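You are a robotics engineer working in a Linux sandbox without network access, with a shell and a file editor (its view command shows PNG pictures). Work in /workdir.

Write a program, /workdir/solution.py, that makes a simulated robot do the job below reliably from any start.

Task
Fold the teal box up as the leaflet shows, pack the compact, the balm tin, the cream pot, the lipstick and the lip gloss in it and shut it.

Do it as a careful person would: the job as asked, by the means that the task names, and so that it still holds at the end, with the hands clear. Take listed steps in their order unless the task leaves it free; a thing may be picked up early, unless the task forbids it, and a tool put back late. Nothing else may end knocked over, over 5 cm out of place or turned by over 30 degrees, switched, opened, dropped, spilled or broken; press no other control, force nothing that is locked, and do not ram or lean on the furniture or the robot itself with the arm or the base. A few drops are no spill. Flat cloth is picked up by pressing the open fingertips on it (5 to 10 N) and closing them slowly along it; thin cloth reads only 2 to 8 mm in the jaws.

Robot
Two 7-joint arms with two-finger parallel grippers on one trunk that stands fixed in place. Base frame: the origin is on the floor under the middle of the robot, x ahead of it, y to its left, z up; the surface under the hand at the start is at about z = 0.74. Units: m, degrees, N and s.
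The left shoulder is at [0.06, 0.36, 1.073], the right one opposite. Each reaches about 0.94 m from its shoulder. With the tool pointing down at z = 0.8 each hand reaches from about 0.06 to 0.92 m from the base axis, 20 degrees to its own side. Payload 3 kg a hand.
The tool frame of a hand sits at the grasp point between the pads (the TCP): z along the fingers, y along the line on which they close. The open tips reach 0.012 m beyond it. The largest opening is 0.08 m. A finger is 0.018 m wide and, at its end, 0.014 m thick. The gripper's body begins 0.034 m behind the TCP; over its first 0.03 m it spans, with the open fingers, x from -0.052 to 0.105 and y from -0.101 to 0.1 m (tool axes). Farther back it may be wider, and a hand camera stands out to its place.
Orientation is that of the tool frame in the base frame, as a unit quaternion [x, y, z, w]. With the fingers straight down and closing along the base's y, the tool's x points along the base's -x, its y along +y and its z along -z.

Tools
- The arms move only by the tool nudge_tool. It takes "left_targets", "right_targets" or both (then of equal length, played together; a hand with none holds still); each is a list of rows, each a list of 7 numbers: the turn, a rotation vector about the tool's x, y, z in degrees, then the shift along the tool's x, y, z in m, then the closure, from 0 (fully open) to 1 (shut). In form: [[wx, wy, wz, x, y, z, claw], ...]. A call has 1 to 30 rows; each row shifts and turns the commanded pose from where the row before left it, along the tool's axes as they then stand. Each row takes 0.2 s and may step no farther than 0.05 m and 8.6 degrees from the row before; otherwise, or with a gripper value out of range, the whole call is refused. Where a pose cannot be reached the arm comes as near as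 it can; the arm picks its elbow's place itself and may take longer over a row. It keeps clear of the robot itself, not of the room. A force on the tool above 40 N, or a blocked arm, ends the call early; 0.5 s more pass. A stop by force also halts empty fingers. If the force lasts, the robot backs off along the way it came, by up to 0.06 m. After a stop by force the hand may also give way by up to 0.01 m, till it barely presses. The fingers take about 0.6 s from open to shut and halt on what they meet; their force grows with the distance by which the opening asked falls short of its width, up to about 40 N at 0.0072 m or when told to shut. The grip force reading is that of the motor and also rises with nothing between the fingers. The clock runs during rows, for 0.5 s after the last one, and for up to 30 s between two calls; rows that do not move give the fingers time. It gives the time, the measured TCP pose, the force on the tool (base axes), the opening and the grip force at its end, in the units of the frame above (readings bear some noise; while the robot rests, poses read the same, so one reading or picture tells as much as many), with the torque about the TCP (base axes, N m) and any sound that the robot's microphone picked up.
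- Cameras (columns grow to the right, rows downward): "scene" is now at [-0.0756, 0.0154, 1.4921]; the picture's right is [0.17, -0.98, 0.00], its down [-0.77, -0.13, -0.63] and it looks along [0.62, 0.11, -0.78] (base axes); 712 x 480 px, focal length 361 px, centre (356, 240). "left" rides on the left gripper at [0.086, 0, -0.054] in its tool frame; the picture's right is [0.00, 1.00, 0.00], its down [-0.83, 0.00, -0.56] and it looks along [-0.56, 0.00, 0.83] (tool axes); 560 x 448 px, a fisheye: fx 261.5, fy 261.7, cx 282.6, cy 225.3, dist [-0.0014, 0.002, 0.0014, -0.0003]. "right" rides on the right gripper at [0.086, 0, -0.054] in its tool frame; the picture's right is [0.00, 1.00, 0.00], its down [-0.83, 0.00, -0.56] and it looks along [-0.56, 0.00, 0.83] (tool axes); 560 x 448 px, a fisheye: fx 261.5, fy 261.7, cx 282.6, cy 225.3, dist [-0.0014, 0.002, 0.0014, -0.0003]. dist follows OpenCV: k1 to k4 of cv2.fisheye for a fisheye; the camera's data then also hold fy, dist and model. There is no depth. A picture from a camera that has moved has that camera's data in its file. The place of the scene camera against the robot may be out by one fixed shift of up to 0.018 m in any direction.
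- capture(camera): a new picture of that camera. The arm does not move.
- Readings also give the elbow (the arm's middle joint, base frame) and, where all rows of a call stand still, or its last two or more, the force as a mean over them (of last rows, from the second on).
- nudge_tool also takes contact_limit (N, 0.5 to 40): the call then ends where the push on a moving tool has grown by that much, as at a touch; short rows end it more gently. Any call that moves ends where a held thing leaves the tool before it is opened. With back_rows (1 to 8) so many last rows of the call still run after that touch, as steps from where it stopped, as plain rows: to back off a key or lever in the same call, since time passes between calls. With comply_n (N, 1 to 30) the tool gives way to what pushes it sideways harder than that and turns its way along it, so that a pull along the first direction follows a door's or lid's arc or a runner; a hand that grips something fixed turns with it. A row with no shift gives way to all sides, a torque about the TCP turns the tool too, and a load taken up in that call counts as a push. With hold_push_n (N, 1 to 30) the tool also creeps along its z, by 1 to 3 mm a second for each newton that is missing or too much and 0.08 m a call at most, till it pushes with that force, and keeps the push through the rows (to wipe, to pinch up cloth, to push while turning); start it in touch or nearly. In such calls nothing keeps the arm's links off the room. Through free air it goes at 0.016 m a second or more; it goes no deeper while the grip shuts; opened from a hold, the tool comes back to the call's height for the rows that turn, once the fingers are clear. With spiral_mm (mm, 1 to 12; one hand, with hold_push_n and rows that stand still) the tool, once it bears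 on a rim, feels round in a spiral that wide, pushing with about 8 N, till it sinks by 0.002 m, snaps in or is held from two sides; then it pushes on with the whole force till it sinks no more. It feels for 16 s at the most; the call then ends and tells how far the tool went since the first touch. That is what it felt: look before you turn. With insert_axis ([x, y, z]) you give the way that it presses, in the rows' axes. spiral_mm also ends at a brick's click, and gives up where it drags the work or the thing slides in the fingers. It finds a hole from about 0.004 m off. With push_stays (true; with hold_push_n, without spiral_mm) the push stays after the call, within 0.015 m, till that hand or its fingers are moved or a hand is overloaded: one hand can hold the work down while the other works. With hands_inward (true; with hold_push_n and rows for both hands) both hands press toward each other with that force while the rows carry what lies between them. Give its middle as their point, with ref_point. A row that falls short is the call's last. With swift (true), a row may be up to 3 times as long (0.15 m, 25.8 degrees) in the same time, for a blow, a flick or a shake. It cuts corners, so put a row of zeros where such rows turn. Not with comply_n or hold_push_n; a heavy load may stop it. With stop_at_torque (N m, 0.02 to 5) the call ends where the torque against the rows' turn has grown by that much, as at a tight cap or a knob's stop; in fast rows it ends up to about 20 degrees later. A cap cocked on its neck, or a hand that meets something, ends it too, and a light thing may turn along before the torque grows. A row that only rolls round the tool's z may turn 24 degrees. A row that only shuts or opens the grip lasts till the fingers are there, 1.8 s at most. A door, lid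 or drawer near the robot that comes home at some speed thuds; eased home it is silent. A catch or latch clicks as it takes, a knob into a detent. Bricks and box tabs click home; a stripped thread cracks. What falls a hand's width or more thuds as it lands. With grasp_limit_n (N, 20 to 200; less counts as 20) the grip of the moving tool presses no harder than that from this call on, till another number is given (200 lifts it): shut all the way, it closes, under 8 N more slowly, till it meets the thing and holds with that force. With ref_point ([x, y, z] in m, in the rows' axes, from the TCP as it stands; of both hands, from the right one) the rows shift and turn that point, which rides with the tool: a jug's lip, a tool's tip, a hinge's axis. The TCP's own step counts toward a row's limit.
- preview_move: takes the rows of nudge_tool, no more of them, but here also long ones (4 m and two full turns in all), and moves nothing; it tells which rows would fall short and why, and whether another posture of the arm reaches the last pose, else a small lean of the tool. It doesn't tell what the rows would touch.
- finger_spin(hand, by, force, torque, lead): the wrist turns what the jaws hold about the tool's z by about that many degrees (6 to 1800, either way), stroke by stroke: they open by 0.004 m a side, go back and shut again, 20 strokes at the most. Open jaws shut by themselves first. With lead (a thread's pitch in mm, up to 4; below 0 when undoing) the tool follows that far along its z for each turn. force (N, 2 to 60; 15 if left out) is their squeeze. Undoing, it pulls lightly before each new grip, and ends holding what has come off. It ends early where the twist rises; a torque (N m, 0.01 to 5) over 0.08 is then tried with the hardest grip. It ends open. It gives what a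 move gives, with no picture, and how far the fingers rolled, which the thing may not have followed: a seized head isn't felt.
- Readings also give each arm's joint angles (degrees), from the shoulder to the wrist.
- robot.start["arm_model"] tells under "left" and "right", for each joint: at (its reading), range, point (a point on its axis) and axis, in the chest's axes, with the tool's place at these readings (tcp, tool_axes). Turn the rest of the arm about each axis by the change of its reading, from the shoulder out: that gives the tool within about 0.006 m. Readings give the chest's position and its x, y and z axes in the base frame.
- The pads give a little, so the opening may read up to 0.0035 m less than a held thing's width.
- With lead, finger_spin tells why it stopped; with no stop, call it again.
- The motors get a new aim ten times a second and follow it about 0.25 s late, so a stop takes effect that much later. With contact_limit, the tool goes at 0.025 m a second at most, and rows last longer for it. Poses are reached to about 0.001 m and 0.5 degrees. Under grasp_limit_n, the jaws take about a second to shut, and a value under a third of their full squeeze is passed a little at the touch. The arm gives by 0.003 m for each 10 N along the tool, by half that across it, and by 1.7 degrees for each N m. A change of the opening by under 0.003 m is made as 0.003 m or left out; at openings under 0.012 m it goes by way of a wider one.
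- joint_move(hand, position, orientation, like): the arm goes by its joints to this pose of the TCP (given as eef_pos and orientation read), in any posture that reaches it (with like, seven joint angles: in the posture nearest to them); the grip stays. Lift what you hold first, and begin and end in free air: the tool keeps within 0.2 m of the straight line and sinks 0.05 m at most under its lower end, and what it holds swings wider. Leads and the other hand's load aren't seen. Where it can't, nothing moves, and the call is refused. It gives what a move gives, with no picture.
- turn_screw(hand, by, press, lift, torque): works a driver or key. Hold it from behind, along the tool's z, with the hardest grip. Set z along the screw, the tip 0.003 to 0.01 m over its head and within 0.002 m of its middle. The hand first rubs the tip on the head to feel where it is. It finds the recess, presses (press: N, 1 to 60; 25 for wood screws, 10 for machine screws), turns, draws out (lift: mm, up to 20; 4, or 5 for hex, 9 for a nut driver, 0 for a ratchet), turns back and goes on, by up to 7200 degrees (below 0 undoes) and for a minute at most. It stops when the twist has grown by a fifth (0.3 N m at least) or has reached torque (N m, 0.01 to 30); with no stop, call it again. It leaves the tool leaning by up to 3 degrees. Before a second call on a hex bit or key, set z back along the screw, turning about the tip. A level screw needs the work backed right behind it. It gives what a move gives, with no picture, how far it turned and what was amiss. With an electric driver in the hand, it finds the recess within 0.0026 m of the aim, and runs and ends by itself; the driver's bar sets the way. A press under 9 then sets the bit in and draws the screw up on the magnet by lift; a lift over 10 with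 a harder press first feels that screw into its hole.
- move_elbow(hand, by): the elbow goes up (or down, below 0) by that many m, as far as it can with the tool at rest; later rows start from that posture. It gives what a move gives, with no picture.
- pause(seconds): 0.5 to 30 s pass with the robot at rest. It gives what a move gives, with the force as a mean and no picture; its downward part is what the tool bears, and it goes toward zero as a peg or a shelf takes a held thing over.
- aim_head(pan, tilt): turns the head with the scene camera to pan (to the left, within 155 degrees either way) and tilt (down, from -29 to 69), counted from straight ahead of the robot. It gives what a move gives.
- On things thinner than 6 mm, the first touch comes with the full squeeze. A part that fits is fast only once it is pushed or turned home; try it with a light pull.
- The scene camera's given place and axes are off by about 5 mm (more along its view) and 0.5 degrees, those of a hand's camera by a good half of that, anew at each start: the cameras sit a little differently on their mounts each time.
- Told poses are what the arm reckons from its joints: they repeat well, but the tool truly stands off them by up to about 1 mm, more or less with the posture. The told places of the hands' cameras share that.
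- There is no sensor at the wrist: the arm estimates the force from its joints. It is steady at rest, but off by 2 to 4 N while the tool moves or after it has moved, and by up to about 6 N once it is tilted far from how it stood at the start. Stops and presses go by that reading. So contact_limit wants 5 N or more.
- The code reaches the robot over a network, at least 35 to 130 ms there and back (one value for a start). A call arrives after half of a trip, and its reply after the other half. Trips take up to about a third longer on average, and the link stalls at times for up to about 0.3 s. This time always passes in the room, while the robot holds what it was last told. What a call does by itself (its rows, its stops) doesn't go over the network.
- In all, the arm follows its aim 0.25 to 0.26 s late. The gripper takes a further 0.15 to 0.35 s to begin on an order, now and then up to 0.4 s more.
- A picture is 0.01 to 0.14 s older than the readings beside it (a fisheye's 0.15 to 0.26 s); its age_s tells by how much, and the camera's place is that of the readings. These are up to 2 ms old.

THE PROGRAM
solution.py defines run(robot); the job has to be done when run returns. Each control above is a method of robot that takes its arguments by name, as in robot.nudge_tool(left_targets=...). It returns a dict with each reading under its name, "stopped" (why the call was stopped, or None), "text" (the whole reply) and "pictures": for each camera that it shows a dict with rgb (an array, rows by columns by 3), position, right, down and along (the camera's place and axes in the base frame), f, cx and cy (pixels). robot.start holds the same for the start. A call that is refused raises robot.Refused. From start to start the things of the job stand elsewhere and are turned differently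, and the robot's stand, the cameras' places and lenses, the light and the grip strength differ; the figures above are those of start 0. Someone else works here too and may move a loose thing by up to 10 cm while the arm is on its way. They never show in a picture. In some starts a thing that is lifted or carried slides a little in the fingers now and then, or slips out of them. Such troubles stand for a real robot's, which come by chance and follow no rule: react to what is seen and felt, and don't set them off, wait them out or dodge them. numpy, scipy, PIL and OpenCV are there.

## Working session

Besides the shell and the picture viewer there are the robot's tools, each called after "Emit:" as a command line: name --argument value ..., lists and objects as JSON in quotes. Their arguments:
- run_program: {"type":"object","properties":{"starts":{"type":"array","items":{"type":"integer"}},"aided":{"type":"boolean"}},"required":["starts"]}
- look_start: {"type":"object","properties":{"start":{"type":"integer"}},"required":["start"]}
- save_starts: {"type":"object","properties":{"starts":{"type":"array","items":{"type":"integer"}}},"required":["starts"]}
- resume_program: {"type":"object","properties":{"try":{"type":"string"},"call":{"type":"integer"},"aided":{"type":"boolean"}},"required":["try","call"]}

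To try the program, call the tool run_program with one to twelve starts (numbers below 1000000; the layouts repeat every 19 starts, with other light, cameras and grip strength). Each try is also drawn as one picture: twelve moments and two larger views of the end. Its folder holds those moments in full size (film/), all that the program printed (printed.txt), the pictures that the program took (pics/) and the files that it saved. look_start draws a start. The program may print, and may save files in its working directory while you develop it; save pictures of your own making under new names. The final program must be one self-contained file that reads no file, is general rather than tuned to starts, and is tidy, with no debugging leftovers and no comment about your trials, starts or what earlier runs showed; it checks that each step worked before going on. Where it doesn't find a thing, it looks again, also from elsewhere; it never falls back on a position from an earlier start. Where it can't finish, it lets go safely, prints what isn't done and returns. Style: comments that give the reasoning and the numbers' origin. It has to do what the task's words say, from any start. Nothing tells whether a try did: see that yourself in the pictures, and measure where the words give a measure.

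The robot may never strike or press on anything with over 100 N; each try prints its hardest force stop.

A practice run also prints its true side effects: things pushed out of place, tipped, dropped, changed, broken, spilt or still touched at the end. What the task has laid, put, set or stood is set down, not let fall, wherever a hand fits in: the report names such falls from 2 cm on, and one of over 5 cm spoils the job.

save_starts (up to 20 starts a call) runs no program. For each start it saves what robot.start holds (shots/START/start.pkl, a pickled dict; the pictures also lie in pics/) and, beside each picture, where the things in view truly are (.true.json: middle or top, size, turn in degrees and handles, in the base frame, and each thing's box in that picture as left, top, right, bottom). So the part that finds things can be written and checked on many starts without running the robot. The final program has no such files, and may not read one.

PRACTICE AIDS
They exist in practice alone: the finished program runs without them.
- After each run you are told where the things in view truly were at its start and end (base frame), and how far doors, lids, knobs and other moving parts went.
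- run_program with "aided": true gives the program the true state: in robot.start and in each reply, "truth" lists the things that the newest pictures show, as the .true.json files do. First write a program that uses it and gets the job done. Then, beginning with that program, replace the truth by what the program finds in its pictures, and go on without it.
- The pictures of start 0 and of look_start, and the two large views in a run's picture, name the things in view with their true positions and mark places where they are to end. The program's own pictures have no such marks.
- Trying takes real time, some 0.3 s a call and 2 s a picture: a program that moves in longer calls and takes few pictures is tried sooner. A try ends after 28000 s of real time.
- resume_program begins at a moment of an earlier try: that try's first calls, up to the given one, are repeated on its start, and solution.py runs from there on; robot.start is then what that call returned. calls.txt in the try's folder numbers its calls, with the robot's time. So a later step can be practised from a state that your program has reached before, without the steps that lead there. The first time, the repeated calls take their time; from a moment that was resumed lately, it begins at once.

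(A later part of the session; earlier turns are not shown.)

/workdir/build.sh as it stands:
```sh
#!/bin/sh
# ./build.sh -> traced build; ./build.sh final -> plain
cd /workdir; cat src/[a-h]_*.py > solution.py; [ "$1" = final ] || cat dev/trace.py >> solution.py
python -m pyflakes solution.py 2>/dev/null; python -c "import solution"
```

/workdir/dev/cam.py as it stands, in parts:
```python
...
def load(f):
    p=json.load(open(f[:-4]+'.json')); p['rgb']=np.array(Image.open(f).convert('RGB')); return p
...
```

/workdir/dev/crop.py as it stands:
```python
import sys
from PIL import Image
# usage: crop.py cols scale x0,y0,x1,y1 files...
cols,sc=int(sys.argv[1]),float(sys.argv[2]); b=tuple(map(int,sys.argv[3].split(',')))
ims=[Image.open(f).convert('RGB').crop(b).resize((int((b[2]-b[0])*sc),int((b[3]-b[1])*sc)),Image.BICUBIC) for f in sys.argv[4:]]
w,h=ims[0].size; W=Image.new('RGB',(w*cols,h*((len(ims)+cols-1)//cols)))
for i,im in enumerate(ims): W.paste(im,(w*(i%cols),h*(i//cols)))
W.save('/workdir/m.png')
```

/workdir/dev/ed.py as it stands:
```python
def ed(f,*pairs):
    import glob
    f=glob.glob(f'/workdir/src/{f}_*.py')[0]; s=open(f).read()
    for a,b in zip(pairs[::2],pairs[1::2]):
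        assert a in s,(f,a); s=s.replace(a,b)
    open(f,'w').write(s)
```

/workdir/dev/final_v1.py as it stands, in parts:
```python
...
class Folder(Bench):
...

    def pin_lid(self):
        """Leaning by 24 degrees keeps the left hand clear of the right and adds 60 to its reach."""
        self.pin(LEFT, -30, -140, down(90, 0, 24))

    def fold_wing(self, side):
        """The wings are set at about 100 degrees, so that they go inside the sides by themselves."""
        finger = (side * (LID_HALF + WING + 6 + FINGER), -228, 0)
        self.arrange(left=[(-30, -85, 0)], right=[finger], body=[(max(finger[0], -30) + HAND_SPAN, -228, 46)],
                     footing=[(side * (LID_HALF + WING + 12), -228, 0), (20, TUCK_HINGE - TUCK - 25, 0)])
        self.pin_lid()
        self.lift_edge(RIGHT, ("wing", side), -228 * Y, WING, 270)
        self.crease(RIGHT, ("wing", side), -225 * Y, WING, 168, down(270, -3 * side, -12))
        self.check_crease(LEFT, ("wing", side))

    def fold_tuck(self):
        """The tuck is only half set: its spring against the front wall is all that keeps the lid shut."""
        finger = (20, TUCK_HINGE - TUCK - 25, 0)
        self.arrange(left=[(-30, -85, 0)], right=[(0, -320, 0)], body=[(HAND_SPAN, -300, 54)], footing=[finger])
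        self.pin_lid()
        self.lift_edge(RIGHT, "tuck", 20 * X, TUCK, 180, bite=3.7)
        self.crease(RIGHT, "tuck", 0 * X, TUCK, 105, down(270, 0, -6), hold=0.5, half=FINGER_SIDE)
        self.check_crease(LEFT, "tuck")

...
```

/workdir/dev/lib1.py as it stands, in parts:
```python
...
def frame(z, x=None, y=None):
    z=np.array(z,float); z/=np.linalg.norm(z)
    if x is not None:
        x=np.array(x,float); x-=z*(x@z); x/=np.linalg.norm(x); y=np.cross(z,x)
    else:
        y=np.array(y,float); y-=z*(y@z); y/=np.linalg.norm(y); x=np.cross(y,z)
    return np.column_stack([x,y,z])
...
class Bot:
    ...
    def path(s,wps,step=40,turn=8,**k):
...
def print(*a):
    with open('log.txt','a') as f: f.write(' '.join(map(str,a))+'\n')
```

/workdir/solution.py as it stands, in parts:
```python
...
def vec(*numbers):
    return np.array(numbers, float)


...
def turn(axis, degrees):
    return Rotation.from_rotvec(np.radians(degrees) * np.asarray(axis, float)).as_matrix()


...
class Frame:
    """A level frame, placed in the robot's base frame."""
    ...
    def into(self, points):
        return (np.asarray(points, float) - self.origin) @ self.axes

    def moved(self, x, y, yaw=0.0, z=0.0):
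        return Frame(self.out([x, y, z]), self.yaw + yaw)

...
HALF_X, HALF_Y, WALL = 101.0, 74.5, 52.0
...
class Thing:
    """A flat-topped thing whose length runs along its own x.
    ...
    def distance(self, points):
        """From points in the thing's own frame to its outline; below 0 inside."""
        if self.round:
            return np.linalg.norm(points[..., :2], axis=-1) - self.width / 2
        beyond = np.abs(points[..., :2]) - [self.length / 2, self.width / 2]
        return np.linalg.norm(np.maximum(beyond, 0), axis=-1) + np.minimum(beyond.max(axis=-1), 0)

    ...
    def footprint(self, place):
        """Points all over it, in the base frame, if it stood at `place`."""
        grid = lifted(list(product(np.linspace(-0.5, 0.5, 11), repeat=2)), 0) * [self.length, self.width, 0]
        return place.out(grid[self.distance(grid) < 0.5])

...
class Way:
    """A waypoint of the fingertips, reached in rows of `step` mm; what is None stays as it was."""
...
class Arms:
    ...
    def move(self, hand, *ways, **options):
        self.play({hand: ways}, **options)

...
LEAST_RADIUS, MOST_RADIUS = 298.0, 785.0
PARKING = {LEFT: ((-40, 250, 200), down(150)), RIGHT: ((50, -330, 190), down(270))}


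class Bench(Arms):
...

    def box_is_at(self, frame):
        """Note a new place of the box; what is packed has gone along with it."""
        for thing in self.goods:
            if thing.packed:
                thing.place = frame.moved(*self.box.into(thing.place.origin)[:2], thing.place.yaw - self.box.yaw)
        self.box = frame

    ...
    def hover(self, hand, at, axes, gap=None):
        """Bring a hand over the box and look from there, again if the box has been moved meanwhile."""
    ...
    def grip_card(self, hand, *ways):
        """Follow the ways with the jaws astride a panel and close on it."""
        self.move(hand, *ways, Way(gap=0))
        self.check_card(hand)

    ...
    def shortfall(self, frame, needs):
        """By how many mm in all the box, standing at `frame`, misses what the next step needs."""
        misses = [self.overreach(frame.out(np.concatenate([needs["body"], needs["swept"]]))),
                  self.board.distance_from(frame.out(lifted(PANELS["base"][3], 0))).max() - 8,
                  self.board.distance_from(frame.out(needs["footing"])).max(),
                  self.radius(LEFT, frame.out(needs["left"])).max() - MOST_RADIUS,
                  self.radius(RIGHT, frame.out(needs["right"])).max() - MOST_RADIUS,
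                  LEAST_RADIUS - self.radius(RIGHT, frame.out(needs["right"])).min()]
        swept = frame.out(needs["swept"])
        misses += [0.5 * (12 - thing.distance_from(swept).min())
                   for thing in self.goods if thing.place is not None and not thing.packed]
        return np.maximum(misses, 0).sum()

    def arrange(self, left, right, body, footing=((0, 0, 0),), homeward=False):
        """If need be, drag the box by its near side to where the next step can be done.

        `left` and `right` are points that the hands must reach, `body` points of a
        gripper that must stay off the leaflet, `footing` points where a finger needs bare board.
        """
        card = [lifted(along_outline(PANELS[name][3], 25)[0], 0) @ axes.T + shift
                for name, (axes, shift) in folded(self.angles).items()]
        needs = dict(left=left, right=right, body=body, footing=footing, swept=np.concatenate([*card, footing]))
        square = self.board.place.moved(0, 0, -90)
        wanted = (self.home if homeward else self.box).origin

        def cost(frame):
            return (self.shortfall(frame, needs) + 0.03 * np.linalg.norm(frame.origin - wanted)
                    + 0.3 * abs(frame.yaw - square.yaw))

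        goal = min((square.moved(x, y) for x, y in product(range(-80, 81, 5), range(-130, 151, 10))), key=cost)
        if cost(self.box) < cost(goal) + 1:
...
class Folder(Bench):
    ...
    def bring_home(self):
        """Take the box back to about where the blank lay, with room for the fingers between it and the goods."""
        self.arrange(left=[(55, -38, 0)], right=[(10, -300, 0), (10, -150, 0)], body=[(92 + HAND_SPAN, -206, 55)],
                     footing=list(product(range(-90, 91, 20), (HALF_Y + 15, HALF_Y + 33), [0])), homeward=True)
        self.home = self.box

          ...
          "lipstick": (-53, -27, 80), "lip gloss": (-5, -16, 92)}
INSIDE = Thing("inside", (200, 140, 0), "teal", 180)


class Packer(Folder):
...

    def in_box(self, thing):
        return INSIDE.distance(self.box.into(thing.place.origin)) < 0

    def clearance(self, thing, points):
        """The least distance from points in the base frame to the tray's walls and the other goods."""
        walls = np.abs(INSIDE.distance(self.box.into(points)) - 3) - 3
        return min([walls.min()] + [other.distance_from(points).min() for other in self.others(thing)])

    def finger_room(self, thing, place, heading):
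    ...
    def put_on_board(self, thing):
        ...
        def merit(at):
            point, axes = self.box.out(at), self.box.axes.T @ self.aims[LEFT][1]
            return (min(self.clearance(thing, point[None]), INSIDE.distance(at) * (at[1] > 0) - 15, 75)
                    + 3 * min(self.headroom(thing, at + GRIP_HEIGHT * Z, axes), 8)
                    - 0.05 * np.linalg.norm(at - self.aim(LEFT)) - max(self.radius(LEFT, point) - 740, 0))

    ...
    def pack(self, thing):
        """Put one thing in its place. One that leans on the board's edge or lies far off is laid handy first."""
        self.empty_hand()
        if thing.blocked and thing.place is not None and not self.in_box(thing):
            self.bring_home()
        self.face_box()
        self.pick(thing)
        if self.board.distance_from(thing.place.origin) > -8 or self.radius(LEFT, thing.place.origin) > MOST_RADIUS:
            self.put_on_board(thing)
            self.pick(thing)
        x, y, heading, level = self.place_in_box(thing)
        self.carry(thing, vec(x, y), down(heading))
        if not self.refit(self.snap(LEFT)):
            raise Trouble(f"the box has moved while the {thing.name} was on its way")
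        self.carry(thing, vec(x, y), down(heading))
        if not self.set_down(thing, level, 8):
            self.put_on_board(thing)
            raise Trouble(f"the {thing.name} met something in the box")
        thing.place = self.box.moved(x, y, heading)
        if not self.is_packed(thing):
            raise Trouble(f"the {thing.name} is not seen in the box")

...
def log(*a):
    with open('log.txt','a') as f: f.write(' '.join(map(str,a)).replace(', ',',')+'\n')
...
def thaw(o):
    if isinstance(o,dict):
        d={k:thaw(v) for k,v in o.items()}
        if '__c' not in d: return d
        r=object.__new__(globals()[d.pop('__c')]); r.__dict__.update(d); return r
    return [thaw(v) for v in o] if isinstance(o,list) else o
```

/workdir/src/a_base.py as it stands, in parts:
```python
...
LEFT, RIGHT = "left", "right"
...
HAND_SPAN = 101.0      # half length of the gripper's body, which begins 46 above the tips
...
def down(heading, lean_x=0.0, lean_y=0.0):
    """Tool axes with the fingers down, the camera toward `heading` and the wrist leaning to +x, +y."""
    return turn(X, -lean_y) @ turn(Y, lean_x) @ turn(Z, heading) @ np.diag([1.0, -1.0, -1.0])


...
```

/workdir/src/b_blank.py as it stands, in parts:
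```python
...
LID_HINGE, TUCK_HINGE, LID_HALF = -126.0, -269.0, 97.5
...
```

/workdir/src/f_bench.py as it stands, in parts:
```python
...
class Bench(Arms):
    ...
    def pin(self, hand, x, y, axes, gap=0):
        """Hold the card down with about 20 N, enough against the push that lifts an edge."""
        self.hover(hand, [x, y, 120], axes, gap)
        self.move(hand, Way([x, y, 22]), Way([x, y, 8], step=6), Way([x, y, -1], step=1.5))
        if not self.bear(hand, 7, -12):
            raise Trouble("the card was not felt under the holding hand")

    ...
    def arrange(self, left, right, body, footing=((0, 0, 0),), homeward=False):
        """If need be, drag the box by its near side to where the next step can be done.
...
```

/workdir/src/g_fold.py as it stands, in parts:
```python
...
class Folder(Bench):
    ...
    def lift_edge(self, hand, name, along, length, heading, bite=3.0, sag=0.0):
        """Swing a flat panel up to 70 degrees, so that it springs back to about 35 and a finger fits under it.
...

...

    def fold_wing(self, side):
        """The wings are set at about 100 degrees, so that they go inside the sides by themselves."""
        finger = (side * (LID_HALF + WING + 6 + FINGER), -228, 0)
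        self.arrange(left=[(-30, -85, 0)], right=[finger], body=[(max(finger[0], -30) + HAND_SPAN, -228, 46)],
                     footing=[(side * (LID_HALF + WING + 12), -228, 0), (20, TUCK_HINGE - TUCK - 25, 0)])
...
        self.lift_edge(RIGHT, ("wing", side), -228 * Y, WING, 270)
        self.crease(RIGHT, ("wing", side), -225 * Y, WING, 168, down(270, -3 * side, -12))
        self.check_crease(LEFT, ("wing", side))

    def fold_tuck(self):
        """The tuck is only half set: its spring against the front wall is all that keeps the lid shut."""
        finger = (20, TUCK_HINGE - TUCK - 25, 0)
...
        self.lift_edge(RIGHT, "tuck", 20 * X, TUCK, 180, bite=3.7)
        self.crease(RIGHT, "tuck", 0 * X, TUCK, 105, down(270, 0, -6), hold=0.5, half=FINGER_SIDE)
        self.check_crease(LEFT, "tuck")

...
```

```bash
cd /workdir && python - <<'E'
exec(open('dev/ed.py').read())
ed('g','''    def pin_lid(self):
        """Leaning by 24 degrees keeps the left hand clear of the right and adds 60 to its reach."""
        self.pin(LEFT, -30, -140, down(90, 0, 24))
''','''    def pin_lid(self, out):
        """Hold the lid `out` from its hinge. Leaning keeps the hand clear of the other and adds 55 to its reach."""
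        self.pin(LEFT, -30, LID_HINGE - out, down(90, 0, 24))
''','''        self.pin_lid()
        self.lift_edge(RIGHT, ("wing"''','''        self.pin_lid(14)
        self.lift_edge(RIGHT, ("wing"''',
'''        self.arrange(left=[(-30, -85, 0)], right=[(0, -320, 0)], body=[(HAND_SPAN, -300, 54)], footing=[finger])
        self.pin_lid()
''','''        self.arrange(left=[(-30, -109, 0)], right=[(0, -320, 0)], body=[(HAND_SPAN, -300, 54)], footing=[finger])
        self.pin_lid(38)  # held nearer to its hinge, the lid would rise with the tuck
''')
E
./build.sh; python dev/crop.py 2 1.2 0,0,560,448 runs/060_start103/pics/354_scene.png runs/060_start103/pics/356_right.png; for d in runs/044_start{6,16,17,18} runs/054_start15; do awk '/DONE.*fold_wing/{c++} c>=1{print} /DONE.*fold_tuck/{exit}' $d/log.txt | grep "drag\|bear l\|DONE" | cut -c1-60 | tr '\n' ';'; echo; done
```

```text
DONE 218 462s fold_wing fw=90 iw=91 lbe=84 lfe=90 llw=102 ls;  drag to [614.3,-134.2] [-15.0,20.0];  231 bear l True 5.0 -2.0 11.4;DONE 251 527s fold_wing fw=90 iw=91 lbe=84 lfe=90 llw=102 ls;  256 bear l True 5.0 -2.0 10.6;DONE 284 584s fold_tuck fw=90 iw=91 lbe=84 lfe=90 llw=102 ls;
DONE 220 476s fold_wing fw=90 iw=91 lbe=85 lfe=90 llw=102 ls;  drag to [612.1,-136.8] [-15.1,9.9];  233 bear l True 5.2 -1.8 13.3;DONE 253 541s fold_wing fw=90 iw=91 lbe=85 lfe=90 llw=102 ls;  258 bear l True 5.0 -2.0 14.4;DONE 286 599s fold_tuck fw=90 iw=91 lbe=85 lfe=90 llw=102 ls;
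DONE 216 456s fold_wing fw=90 iw=91 lbe=84 lfe=90 llw=102 ls;  drag to [613.1,-134.4] [-15.0,20.0];  229 bear l True 5.2 -1.8 11.0;DONE 249 518s fold_wing fw=90 iw=91 lbe=84 lfe=90 llw=102 ls;  253 bear l True 5.4 -1.0 8.4;DONE 274 562s fold_tuck fw=90 iw=91 lbe=84 lfe=90 llw=102 ls;
DONE 220 468s fold_wing fw=90 iw=92 lbe=84 lfe=90 llw=103 ls;  drag to [614.5,-133.6] [-15.0,20.0];  233 bear l True 5.1 -1.8 11.1;DONE 253 532s fold_wing fw=90 iw=92 lbe=84 lfe=90 llw=103 ls;  258 bear l True 5.0 -2.0 12.4;DONE 279 577s fold_tuck fw=90 iw=92 lbe=84 lfe=90 llw=103 ls;
DONE 219 461s fold_wing fw=90 iw=91 lbe=84 lfe=90 llw=101 ls;  drag to [615.0,-133.0] [-15.0,-30.0];  232 bear l True 4.9 -2.1 8.5;DONE 252 525s fold_wing fw=90 iw=91 lbe=84 lfe=90 llw=101 ls;  257 bear l True 5.1 -1.9 10.5;DONE 278 570s fold_tuck fw=90 iw=91 lbe=84 lfe=90 llw=101 ls;
```

View /workdir/m.png

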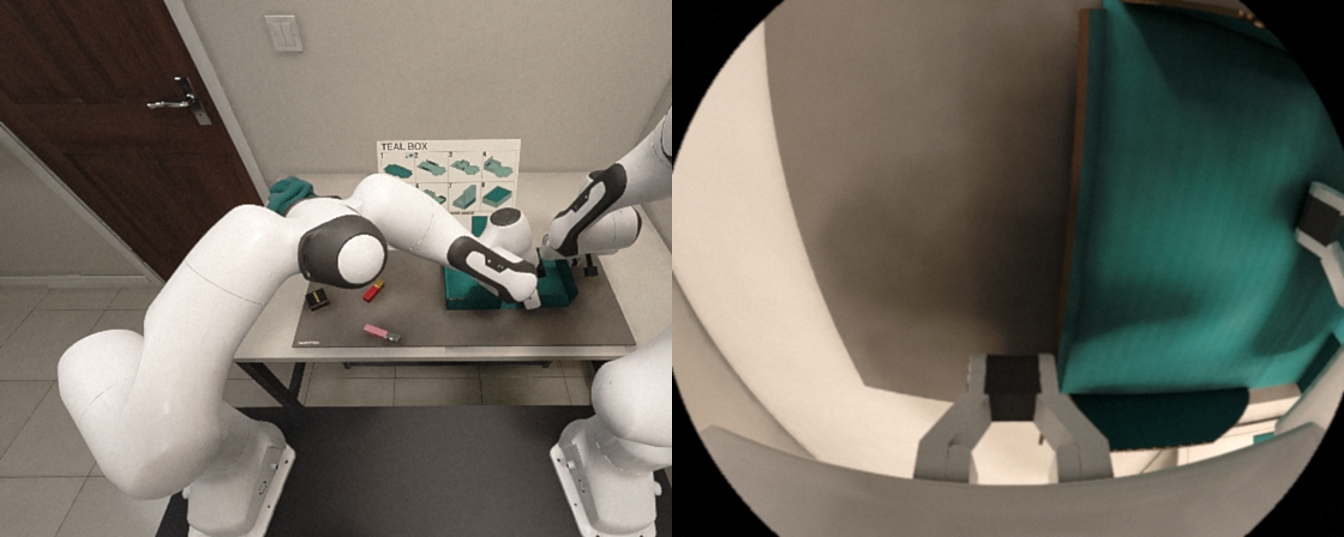

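```bash
cd /workdir && cat > dev/inject2.py <<'E'

_P3=Job
class Job(_P3):
    shoved=()
    def shove(s,dx,dy,a):
        hold,axes=vec(-HALF_X,0,18),down(90)
        s.hover(LEFT,hold+92*Z,axes,36); s.grip_card(LEFT,Way(hold+60*Z),Way(hold,step=25))
        s.move(LEFT,Way(hold+[dx,dy,0.5],turn(Z,a)@axes,step=6),Way(gap=36),Way(hold+[dx,dy,92])); log('SHOVED')
    def pick(s,t):
        if t.name=='lip gloss' and 'p' not in s.shoved: s.shoved+=('p',); s.shove(25,-85,12)
        _P3.pick(s,t)
    def check_contents(s):
        if 'c' not in s.shoved: s.shoved+=('c',); s.shove(-30,80,-10)
        _P3.check_contents(s)
E
./build.sh; cat dev/inject2.py >> solution.py
```

```text
(no output)
```

Emit:
run_program --starts '[110,112]' --aided true

```text
start 110: the program ran to its end; ended at 1141 s after 600 calls; force stops 0; side effects: none; picture: runs/061_start110/film.png
truly, at the start (base frame, m): teal box middle [0.634, -0.166, 0.749], turned 168.0 degrees; compact middle [0.654, 0.293, 0.757], turned 121.0 degrees; teal box inside top [0.634, -0.167, 0.75], turned 168.0 degrees; balm tin middle [0.624, 0.075, 0.757], turned 10.0 degrees; cream pot middle [0.734, 0.193, 0.76], turned -22.0 degrees; lipstick middle [0.853, 0.169, 0.75], turned -36.0 degrees; lip gloss middle [0.498, 0.061, 0.757], turned 52.0 degrees; teal box right side middle [0.51, -0.139, 0.749], turned to 0.0 degrees (shut 90.0, open 0.0); teal box right back ear middle [0.489, -0.237, 0.749], turned to 0.0 degrees (shut 90.0, open 0.0); teal box back wall middle [0.613, -0.264, 0.749], turned to -0.0 degrees (shut 90.0, open 0.0); kit board middle [0.63, -0.105, 0.744], turned -90.0 degrees; teal box right front ear middle [0.532, -0.04, 0.749], turned to -0.0 degrees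 (shut 90.0, open 0.0); teal box front wall middle [0.656, -0.067, 0.749], turned to -0.0 degrees (shut 90.0, open 0.0); teal box right lid wing middle [0.477, -0.338, 0.749], turned to 0.0 degrees (shut 90.0, open 0.0); teal box lid middle [0.593, -0.359, 0.749], turned to 0.0 degrees (shut 90.0, open 0.0); teal box wall top middle [0.662, -0.039, 0.749], turned to 0.0 degrees (shut 90.0, open 0.0)
truly, at the end (base frame, m): teal box middle [0.591, -0.035, 0.749], turned -179.0 degrees; compact middle [0.621, -0.005, 0.759], turned 93.0 degrees; teal box inside top [0.591, -0.036, 0.75], turned -179.0 degrees; balm tin middle [0.642, -0.066, 0.759], turned -23.0 degrees; cream pot middle [0.542, 0.002, 0.762], turned -98.0 degrees; lipstick middle [0.533, -0.061, 0.76], turned -99.0 degrees; lip gloss middle [0.583, -0.049, 0.759], turned -87.0 degrees; teal box wall top middle [0.59, 0.038, 0.801], turned to 88.6 degrees (shut 90.0, open 0.0); teal box front wall middle [0.59, 0.04, 0.775], turned to 89.5 degrees (shut 90.0, open 0.0); teal box lid middle [0.591, -0.04, 0.802], turned to 91.3 degrees (shut 90.0, open 0.0); teal box left back ear middle [0.665, -0.106, 0.775], turned to 89.5 degrees (shut 90.0, open 0.0); teal box back wall middle [0.591, -0.11, 0.775], turned to 87.7 degrees (shut 90.0, open 0.0); teal box right lid wing middle [0.497, -0.037, 0.782], turned to 100.8 degrees (shut 90.0, open 0.0); teal box right side middle [0.49, -0.036, 0.775], turned to 90.2 degrees (shut 90.0, open 0.0); kit board middle [0.631, -0.105, 0.744], turned -90.0 degrees; teal box right back ear middle [0.518, -0.108, 0.775], turned to 89.5 degrees (shut 90.0, open 0.0)
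truly, parts that move: teal box right side turns from 90 (shut) to 0 (open) degrees: 0 at the start, 0 to 147.2 on the way, 90.2 at the end; teal box right back ear turns from 90 (shut) to 0 (open) degrees: 0 at the start, -9.5 to 142.4 on the way, 89.5 at the end; teal box back wall turns from 90 (shut) to 0 (open) degrees: -0 at the start, -0.4 to 90.5 on the way, 87.7 at the end; teal box right front ear turns from 90 (shut) to 0 (open) degrees: -0 at the start, -23 to 142.4 on the way, 89.6 at the end; teal box front wall turns from 90 (shut) to 0 (open) degrees: -0 at the start, -0.4 to 90.5 on the way, 89.5 at the end; teal box right lid wing turns from 90 (shut) to 0 (open) degrees: 0 at the start, 0 to 168.9 on the way, 100.8 at the end; teal box lid turns from 90 (shut) to 0 (open) degrees: 0 at the start, -12.5 to 91.3 on the way, 91.3 at the end; teal box wall top turns from 90 (shut) to 0 (open) degrees: 0 at the start, -0.1 to 102.2 on the way, 88.6 at the end
Mishap: the box has moved while the lip gloss was on its way.
Mishap: the box does not look as it should.
The box is folded, packed and shut.

start 112: the program ran to its end; ended at 1113 s after 597 calls; force stops 0; side effects: none; picture: runs/061_start112/film.png
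truly, at the start (base frame, m): teal box middle [0.638, -0.144, 0.749], turned -180.0 degrees; compact middle [0.609, 0.248, 0.757], turned 124.0 degrees; teal box inside top [0.638, -0.145, 0.75], turned -180.0 degrees; balm tin middle [0.822, 0.147, 0.754], turned 25.0 degrees; cream pot middle [0.686, 0.227, 0.76], turned -99.0 degrees; lipstick middle [0.664, 0.12, 0.758], turned 134.0 degrees; lip gloss middle [0.461, 0.124, 0.757], turned -76.0 degrees; teal box right side middle [0.511, -0.144, 0.749], turned to 0.0 degrees (shut 90.0, open 0.0); teal box right back ear middle [0.511, -0.244, 0.749], turned to 0.0 degrees (shut 90.0, open 0.0); teal box right front ear middle [0.511, -0.042, 0.749], turned to -0.0 degrees (shut 90.0, open 0.0); kit board middle [0.63, -0.155, 0.744], turned -90.0 degrees; teal box back wall middle [0.638, -0.245, 0.749], turned to -0.0 degrees (shut 90.0, open 0.0); teal box right lid wing middle [0.52, -0.345, 0.749], turned to 0.0 degrees (shut 90.0, open 0.0); teal box front wall middle [0.638, -0.043, 0.749], turned to -0.0 degrees (shut 90.0, open 0.0); teal box wall top middle [0.638, -0.015, 0.749], turned to 0.0 degrees (shut 90.0, open 0.0); teal box lid middle [0.638, -0.342, 0.749], turned to 0.0 degrees (shut 90.0, open 0.0)
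truly, at the end (base frame, m): teal box middle [0.592, -0.038, 0.749], turned 180.0 degrees; compact middle [0.629, -0.008, 0.759], turned 94.0 degrees; teal box inside top [0.592, -0.039, 0.75], turned 180.0 degrees; balm tin middle [0.647, -0.068, 0.759], turned -7.0 degrees; cream pot middle [0.551, 0.0, 0.762], turned -175.0 degrees; lipstick middle [0.541, -0.064, 0.76], turned 80.0 degrees; lip gloss middle [0.589, -0.053, 0.759], turned -88.0 degrees; teal box wall top middle [0.593, 0.035, 0.801], turned to 87.1 degrees (shut 90.0, open 0.0); teal box front wall middle [0.593, 0.037, 0.775], turned to 89.5 degrees (shut 90.0, open 0.0); teal box inner wall middle [0.593, 0.032, 0.776], turned to 92.1 degrees (shut 90.0, open 0.0); kit board middle [0.631, -0.156, 0.744], turned -90.0 degrees; teal box lid middle [0.592, -0.043, 0.801], turned to 92.0 degrees (shut 90.0, open 0.0); teal box left back ear middle [0.666, -0.11, 0.775], turned to 89.5 degrees (shut 90.0, open 0.0); teal box back wall middle [0.592, -0.113, 0.775], turned to 87.7 degrees (shut 90.0, open 0.0); teal box right lid wing middle [0.499, -0.04, 0.782], turned to 100.9 degrees (shut 90.0, open 0.0); teal box right side middle [0.491, -0.038, 0.775], turned to 89.8 degrees (shut 90.0, open 0.0)
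truly, parts that move: teal box right side turns from 90 (shut) to 0 (open) degrees: 0 at the start, 0 to 146.5 on the way, 89.8 at the end; teal box right back ear turns from 90 (shut) to 0 (open) degrees: 0 at the start, -8.5 to 142.2 on the way, 89.5 at the end; teal box right front ear turns from 90 (shut) to 0 (open) degrees: -0 at the start, -21 to 142.5 on the way, 89.6 at the end; teal box back wall turns from 90 (shut) to 0 (open) degrees: -0 at the start, -0.7 to 90.5 on the way, 87.7 at the end; teal box right lid wing turns from 90 (shut) to 0 (open) degrees: 0 at the start, 0 to 169.2 on the way, 100.9 at the end; teal box front wall turns from 90 (shut) to 0 (open) degrees: -0 at the start, -0.8 to 90.5 on the way, 89.5 at the end; teal box wall top turns from 90 (shut) to 0 (open) degrees: 0 at the start, -0.1 to 102.3 on the way, 87.1 at the end; teal box lid turns from 90 (shut) to 0 (open) degrees: 0 at the start, -10.9 to 92 on the way, 92 at the end
Mishap: the box has moved while the lip gloss was on its way.
The box is folded, packed and shut.
```

```bash
cd /workdir; for s in 110 112; do grep -h "DONE\|FAIL\|SHOVED\|drag\|angle tuck\|GAVEUP" runs/061_start$s/log.txt | sed 's/ [a-z]*=.*//' | cut -c1-90 | tr '\n' ';'; echo; awk '/SHOVED/{c=1} c' runs/061_start$s/log.txt | grep " fit \| spot " | cut -c1-70 | tr '\n' ';'; echo; done
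```

```text
DONE 45 74s survey ;DONE 70 129s fold_near_side;  drag to [576.0,-174.1] [-54.6,-70.3];DONE 103 198s fold_far_side;DONE 125 268s fold_ears;DONE 147 335s fold_ears;DONE 194 419s fold_front_wall;  drag to [571.0,-174.1] [-59.6,-70.3];DONE 226 481s fold_wing;  drag to [615.8,-133.8] [-14.8,-30.1];DONE 259 547s fold_wing;  drag to [600.7,-123.9] [-29.9,-20.2];  274 angle tuck 3;  281 angle tuck 36;  290 angle tuck 52;DONE 292 605s fold_tuck;  drag to [590.7,-124.0] [-39.9,-20.2];DONE 320 656s raise_back_wall;DONE 344 696s pack compact;DONE 368 736s pack balm tin;DONE 392 775s pack cream pot;DONE 430 848s pack lipstick;SHOVED;FAIL 452 Trouble('the box has moved while the lip gloss was on its way') [('pack',1353)];  drag to [590.2,-34.0] [-40.4,69.8];DONE 522 1011s pack lip gloss;SHOVED;FAIL 530 Lost('the box does not look as it should') [('check_contents',1629),('check_conte;DONE 552 1053s check_contents;  drag to [590.2,-34.0] [-40.4,69.8];DONE 595 1133s shut;DONE 600 1141s recover;
  442 spot lip gloss True 1.61 [-93.4,184.7,0.0] err[0.2,-0.0],0.3;  445 spot lip gloss True 1.66 [-93.7,184.1,0.0] err[-0.0,-0.6],-0.7;  452 fit q0.13 d[22.3,-62.5],12.3 err[0.1,-0.7],0.5 traced;  465 fit q1.00 d[-0.4,-0.0],0.1 err[-0.3,-0.8],0.6 pack;  470 fit q0.93 d[3.3,-0.4],-0.3 err[3.1,-0.4],0.3 arrange;  477 fit q0.97 d[-0.3,0.0],0.1 err[-0.1,0.0],0.4 pack;  481 spot lip gloss False 0.60 [-77.8,77.0,0.0] err[-45.4,-47.5],1.0;  502 spot lip gloss True 1.69 [-32.8,124.3,0.0] err[-0.8,0.1],0.3;  505 spot lip gloss True 1.60 [-33.0,123.7,0.0] err[-1.0,-0.5],0.3;  508 spot lip gloss True 1.67 [-32.4,125.1,0.0] err[-0.4,0.9],0.3;  515 fit q0.98 d[0.3,0.8],-0.0 err[0.2,0.8],0.4 traced;  522 fit q0.98 d[0.2,0.0],0.1 err[0.4,0.9],0.5 pack;  522 spot lip gloss True 1.71 [-6.2,-15.9,0.0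] err[-0.7,-1.1],-0.6;  525 fit q0.93 d[1.4,-1.6],-0.2 err[1.8,-0.7],0.3 shove;  530 fit q0.08 d[0.0,0.0],0.0 err[32.8,-62.7],10.3 check_contents;  540 fit q1.00 d[-8.0,1.1],0.1 err[0.2,0.4],-0.1 check_contents;  540 spot compact True 1.48 [32.2,26.6,0.0] err[-0.4,-1.0],-0.3;  543 fit q0.99 d[0.1,0.0],-0.0 err[0.3,0.4],-0.1 check_contents;  543 spot balm tin True 2.04 [52.0,-34.4,0.0] err[-0.6,-1.6],1.9;  546 fit q0.99 d[0.5,0.2],-0.1 err[0.8,0.6],-0.2 check_contents;  546 spot cream pot True 1.71 [-47.3,35.3,0.0] err[-0.5,-0.3],8.9;  549 fit q0.98 d[0.2,-0.2],-0.0 err[1.0,0.4],-0.3 check_contents;  549 spot lipstick True 1.73 [-57.2,-27.9,0.0] err[-0.3,-0.9],0.1;  552 fit q0.99 d[-0.1,-0.2],0.2 err[0.8,0.2],-0.0 check_contents;  552 spot lip gloss True 1.69 [-6.8,-16.6,0.0] err[0.3,-1.9],0.9;  555 fit q0.99 d[-0.5,-1.1],0.1 err[0.1,-0.8],0.0 shut;  560 fit q0.92 d[2.2,-0.1],-0.2 err[2.3,-1.2],-0.1 arrange;  566 fit q0.98 d[-0.6,1.0],0.3 err[-0.4,-0.0],0.6 shut;  570 fit q1.00 d[0.1,0.2],-0.0 err[-0.3,0.1],0.6 pin_front_wall;
DONE 45 73s survey ;DONE 70 128s fold_near_side;  drag to [573.8,-144.7] [-55.0,10.0];DONE 103 196s fold_far_side;DONE 125 265s fold_ears;DONE 147 332s fold_ears;DONE 195 416s fold_front_wall;DONE 220 469s fold_wing;  drag to [613.8,-134.7] [-15.0,20.0];DONE 253 533s fold_wing;  drag to [598.8,-124.7] [-30.0,30.0];  269 angle tuck 3;  276 angle tuck 39;  285 angle tuck 52;DONE 287 588s fold_tuck;  drag to [598.8,-114.7] [-30.0,40.0];DONE 314 639s raise_back_wall;DONE 338 676s pack compact;DONE 376 740s pack balm tin;DONE 400 777s pack cream pot;DONE 424 818s pack lipstick;SHOVED;FAIL 460 Trouble('the box has moved while the lip gloss was on its way') [('pack',1353)];  drag to [593.8,-34.7] [-35.0,120.0];DONE 529 998s pack lip gloss;SHOVED;DONE 549 1026s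 check_contents;  drag to [593.8,-34.7] [-35.0,120.0];DONE 592 1106s shut;DONE 597 1113s recover;
  436 spot lip gloss True 1.52 [-136.9,236.8,-3.2] err[1.4,-0.4],0.0;  439 spot lip gloss True 1.50 [-136.8,235.8,-3.2] err[1.5,-1.4],0.0;  450 spot lip gloss True 1.68 [-75.9,229.5,0.0] err[0.4,-0.4],-0.7;  453 spot lip gloss True 1.61 [-76.2,230.1,0.0] err[0.1,0.2],0.3;  460 fit q0.09 d[22.9,-62.8],12.1 err[0.8,-0.1],0.4 traced;  473 fit q1.00 d[-0.3,-0.2],0.1 err[0.5,-0.4],0.5 pack;  478 fit q0.93 d[-0.1,-0.3],-0.2 err[0.5,-0.7],0.3 arrange;  484 fit q0.94 d[0.0,-0.6],-0.1 err[-0.2,-0.3],-0.1 pack;  488 spot lip gloss False 0.58 [-63.0,7.9,0.0] err[-42.2,-116.3],-1.0;  509 spot lip gloss True 1.58 [-21.4,123.1,0.0] err[-0.3,-1.1],0.0;  512 spot lip gloss True 1.61 [-20.8,124.1,0.0] err[0.3,-0.1],0.0;  515 spot lip gloss True 1.60 [-20.2,124.7,0.0] err[0.9,0.5],0.0;  522 fit q0.99 d[0.7,1.3],-0.0 err[0.5,2.0],-0.1 traced;  529 fit q0.99 d[0.0,-0.1],0.1 err[0.6,1.9],-0.0 pack;  529 spot lip gloss True 1.73 [-5.3,-17.3,0.0] err[0.3,-1.4],-0.1;  532 fit q0.87 d[-1.3,-1.8],-0.1 err[-0.8,0.0],-0.2 shove;  537 fit q0.08 d[-32.5,59.9],-11.4 err[-0.1,-2.0],-1.6 check_contents;  537 spot compact True 1.07 [34.7,32.8,0.0] err[-0.5,0.1],-7.7;  540 fit q0.99 d[-0.3,3.8],1.0 err[0.4,1.8],-0.6 check_contents;  540 spot balm tin True 1.91 [54.8,-32.7,0.0] err[0.3,-0.4],0.3;  543 fit q0.98 d[0.8,-0.0],0.1 err[1.1,1.7],-0.5 check_contents;  543 spot cream pot True 1.76 [-42.3,35.4,0.0] err[1.0,-0.8],-5.6;  546 fit q0.98 d[0.0,0.0],-0.1 err[1.2,1.7],-0.5 check_contents;  546 spot lipstick True 1.78 [-52.6,-29.2,0.0] err[0.1,-1.4],-0.5;  549 fit q1.00 d[-0.0,-0.0],0.1 err[1.2,1.7],-0.4 check_contents;  549 spot lip gloss True 1.73 [-4.7,-17.0,0.0] err[0.5,-0.2],0.5;  552 fit q1.00 d[-0.6,-1.2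],0.1 err[0.3,0.7],-0.3 shut;  557 fit q0.91 d[-0.3,-0.4],-0.1 err[-0.0,0.3],-0.4 arrange;  563 fit q0.99 d[-1.4,0.3],-0.3 err[0.4,-0.4],-0.3 shut;  567 fit q1.00 d[0.1,0.4],-0.1 err[0.6,-0.0],-0.4 pin_front_wall;
```

```bash
cd /workdir && python - <<'E'
exec(open('dev/ed.py').read())
ed('h','''INSIDE = Thing("inside", (200, 140, 0), "teal", 180)
''','','''    def in_box(self, thing):
        return INSIDE.distance(self.box.into(thing.place.origin)) < 0

''','','''thing.blocked and thing.place is not None and not self.in_box(thing)''','''thing.blocked and not self.in_box(thing)''')
ed('f','''RIGHT: ((50, -330, 190), down(270))}
''','''RIGHT: ((50, -330, 190), down(270))}
INSIDE = Thing("inside", (200, 140, 0), "teal", 180)
''','''    def box_is_at(self, frame):
        """Note a new place of the box; what is packed has gone along with it."""
        for thing in self.goods:
            if thing.packed:
                thing.place = frame.moved(*self.box.into(thing.place.origin)[:2], thing.place.yaw - self.box.yaw)
''','''    def in_box(self, thing):
        return thing.place is not None and INSIDE.distance(self.box.into(thing.place.origin)) < 0

    def box_is_at(self, frame):
        """Note a new place of the box; what lies in it has gone along."""
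        for thing in filter(self.in_box, self.goods):
            thing.place = frame.moved(*self.box.into(thing.place.origin)[:2], thing.place.yaw - self.box.yaw)
''','''if thing.place is not None and not thing.packed]''','''if thing.place is not None and not self.in_box(thing)]''',
'''        needs = dict(left=left, right=right, body=body, footing=footing, swept=np.concatenate([*card, footing]))
''','''        swept = np.concatenate([*card, INSIDE.footprint(Frame([0, 0, 0])), footing])
        needs = dict(left=left, right=right, body=body, footing=footing, swept=swept)
''')
E
./build.sh; cat > dev/t_plan.py <<'E'
import sys,time,pickle; sys.path.insert(0,'/workdir')
from solution import *
class Go(Exception): pass
for d in ('061_start110','061_start112','057_start102'):
  for shove in (0,1):
    s=object.__new__(Job); s.__dict__.update(thaw(pickle.load(open(f'runs/{d}/state14.pkl','rb'))))
    if shove:
        s.box_is_at(s.box.moved(22,-62,12)); s.goods[4].place=s.box.moved(-30,160,90)
    s.park=s.hover=s.grip_card=s.move=lambda *a,**k:None
    b=s.box; t=time.process_time(); s.bring_home()
    print(d,shove,b.origin[:2].round(),s.box.origin[:2].round(),s.box.into(s.goods[4].place.origin)[:2].round(),[bool(s.in_box(g)) for g in s.goods],round(time.process_time()-t,2))
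E
python dev/t_plan.py; rm -f log.txt; ./build.sh final; awk 'length>120' solution.py; wc -l solution.py; cp solution.py dev/final_v2.py
```

```text
061_start110 0 [ 595. -121.] [ 591. -124.] [-92. 185.] [True, True, True, True, False] 0.26
061_start110 1 [ 618. -182.] [ 591. -124.] [-37.  91.] [True, True, True, True, False] 0.25
061_start112 0 [ 602. -112.] [ 602. -112.] [-138.  237.] [True, True, True, True, False] 0.25
061_start112 1 [ 625. -173.] [ 594. -105.] [-33.  81.] [True, True, True, True, False] 0.25
057_start102 0 [ 444. -143.] [ 444. -143.] [-129.  316.] [True, True, True, True, False] 0.25
057_start102 1 [ 467. -205.] [ 440. -225.] [-38. 169.] [True, True, True, True, False] 0.23
1527 solution.py
```

```bash
cd /workdir && python - <<'E'
exec(open('dev/ed.py').read())
ed('h','''            return (min(self.clearance(thing, point[None]), INSIDE.distance(at) * (at[1] > 0) - 15, 75)
''','''            from_box = min(frame.into(point)[1] for frame in (self.box, self.home)) - HALF_Y
            return (min(self.clearance(thing, point[None]), from_box - 10, 75)
''')
E
./build.sh final; awk 'length>120' solution.py; cp solution.py dev/final_v2.py
```

```text
(no output)
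```

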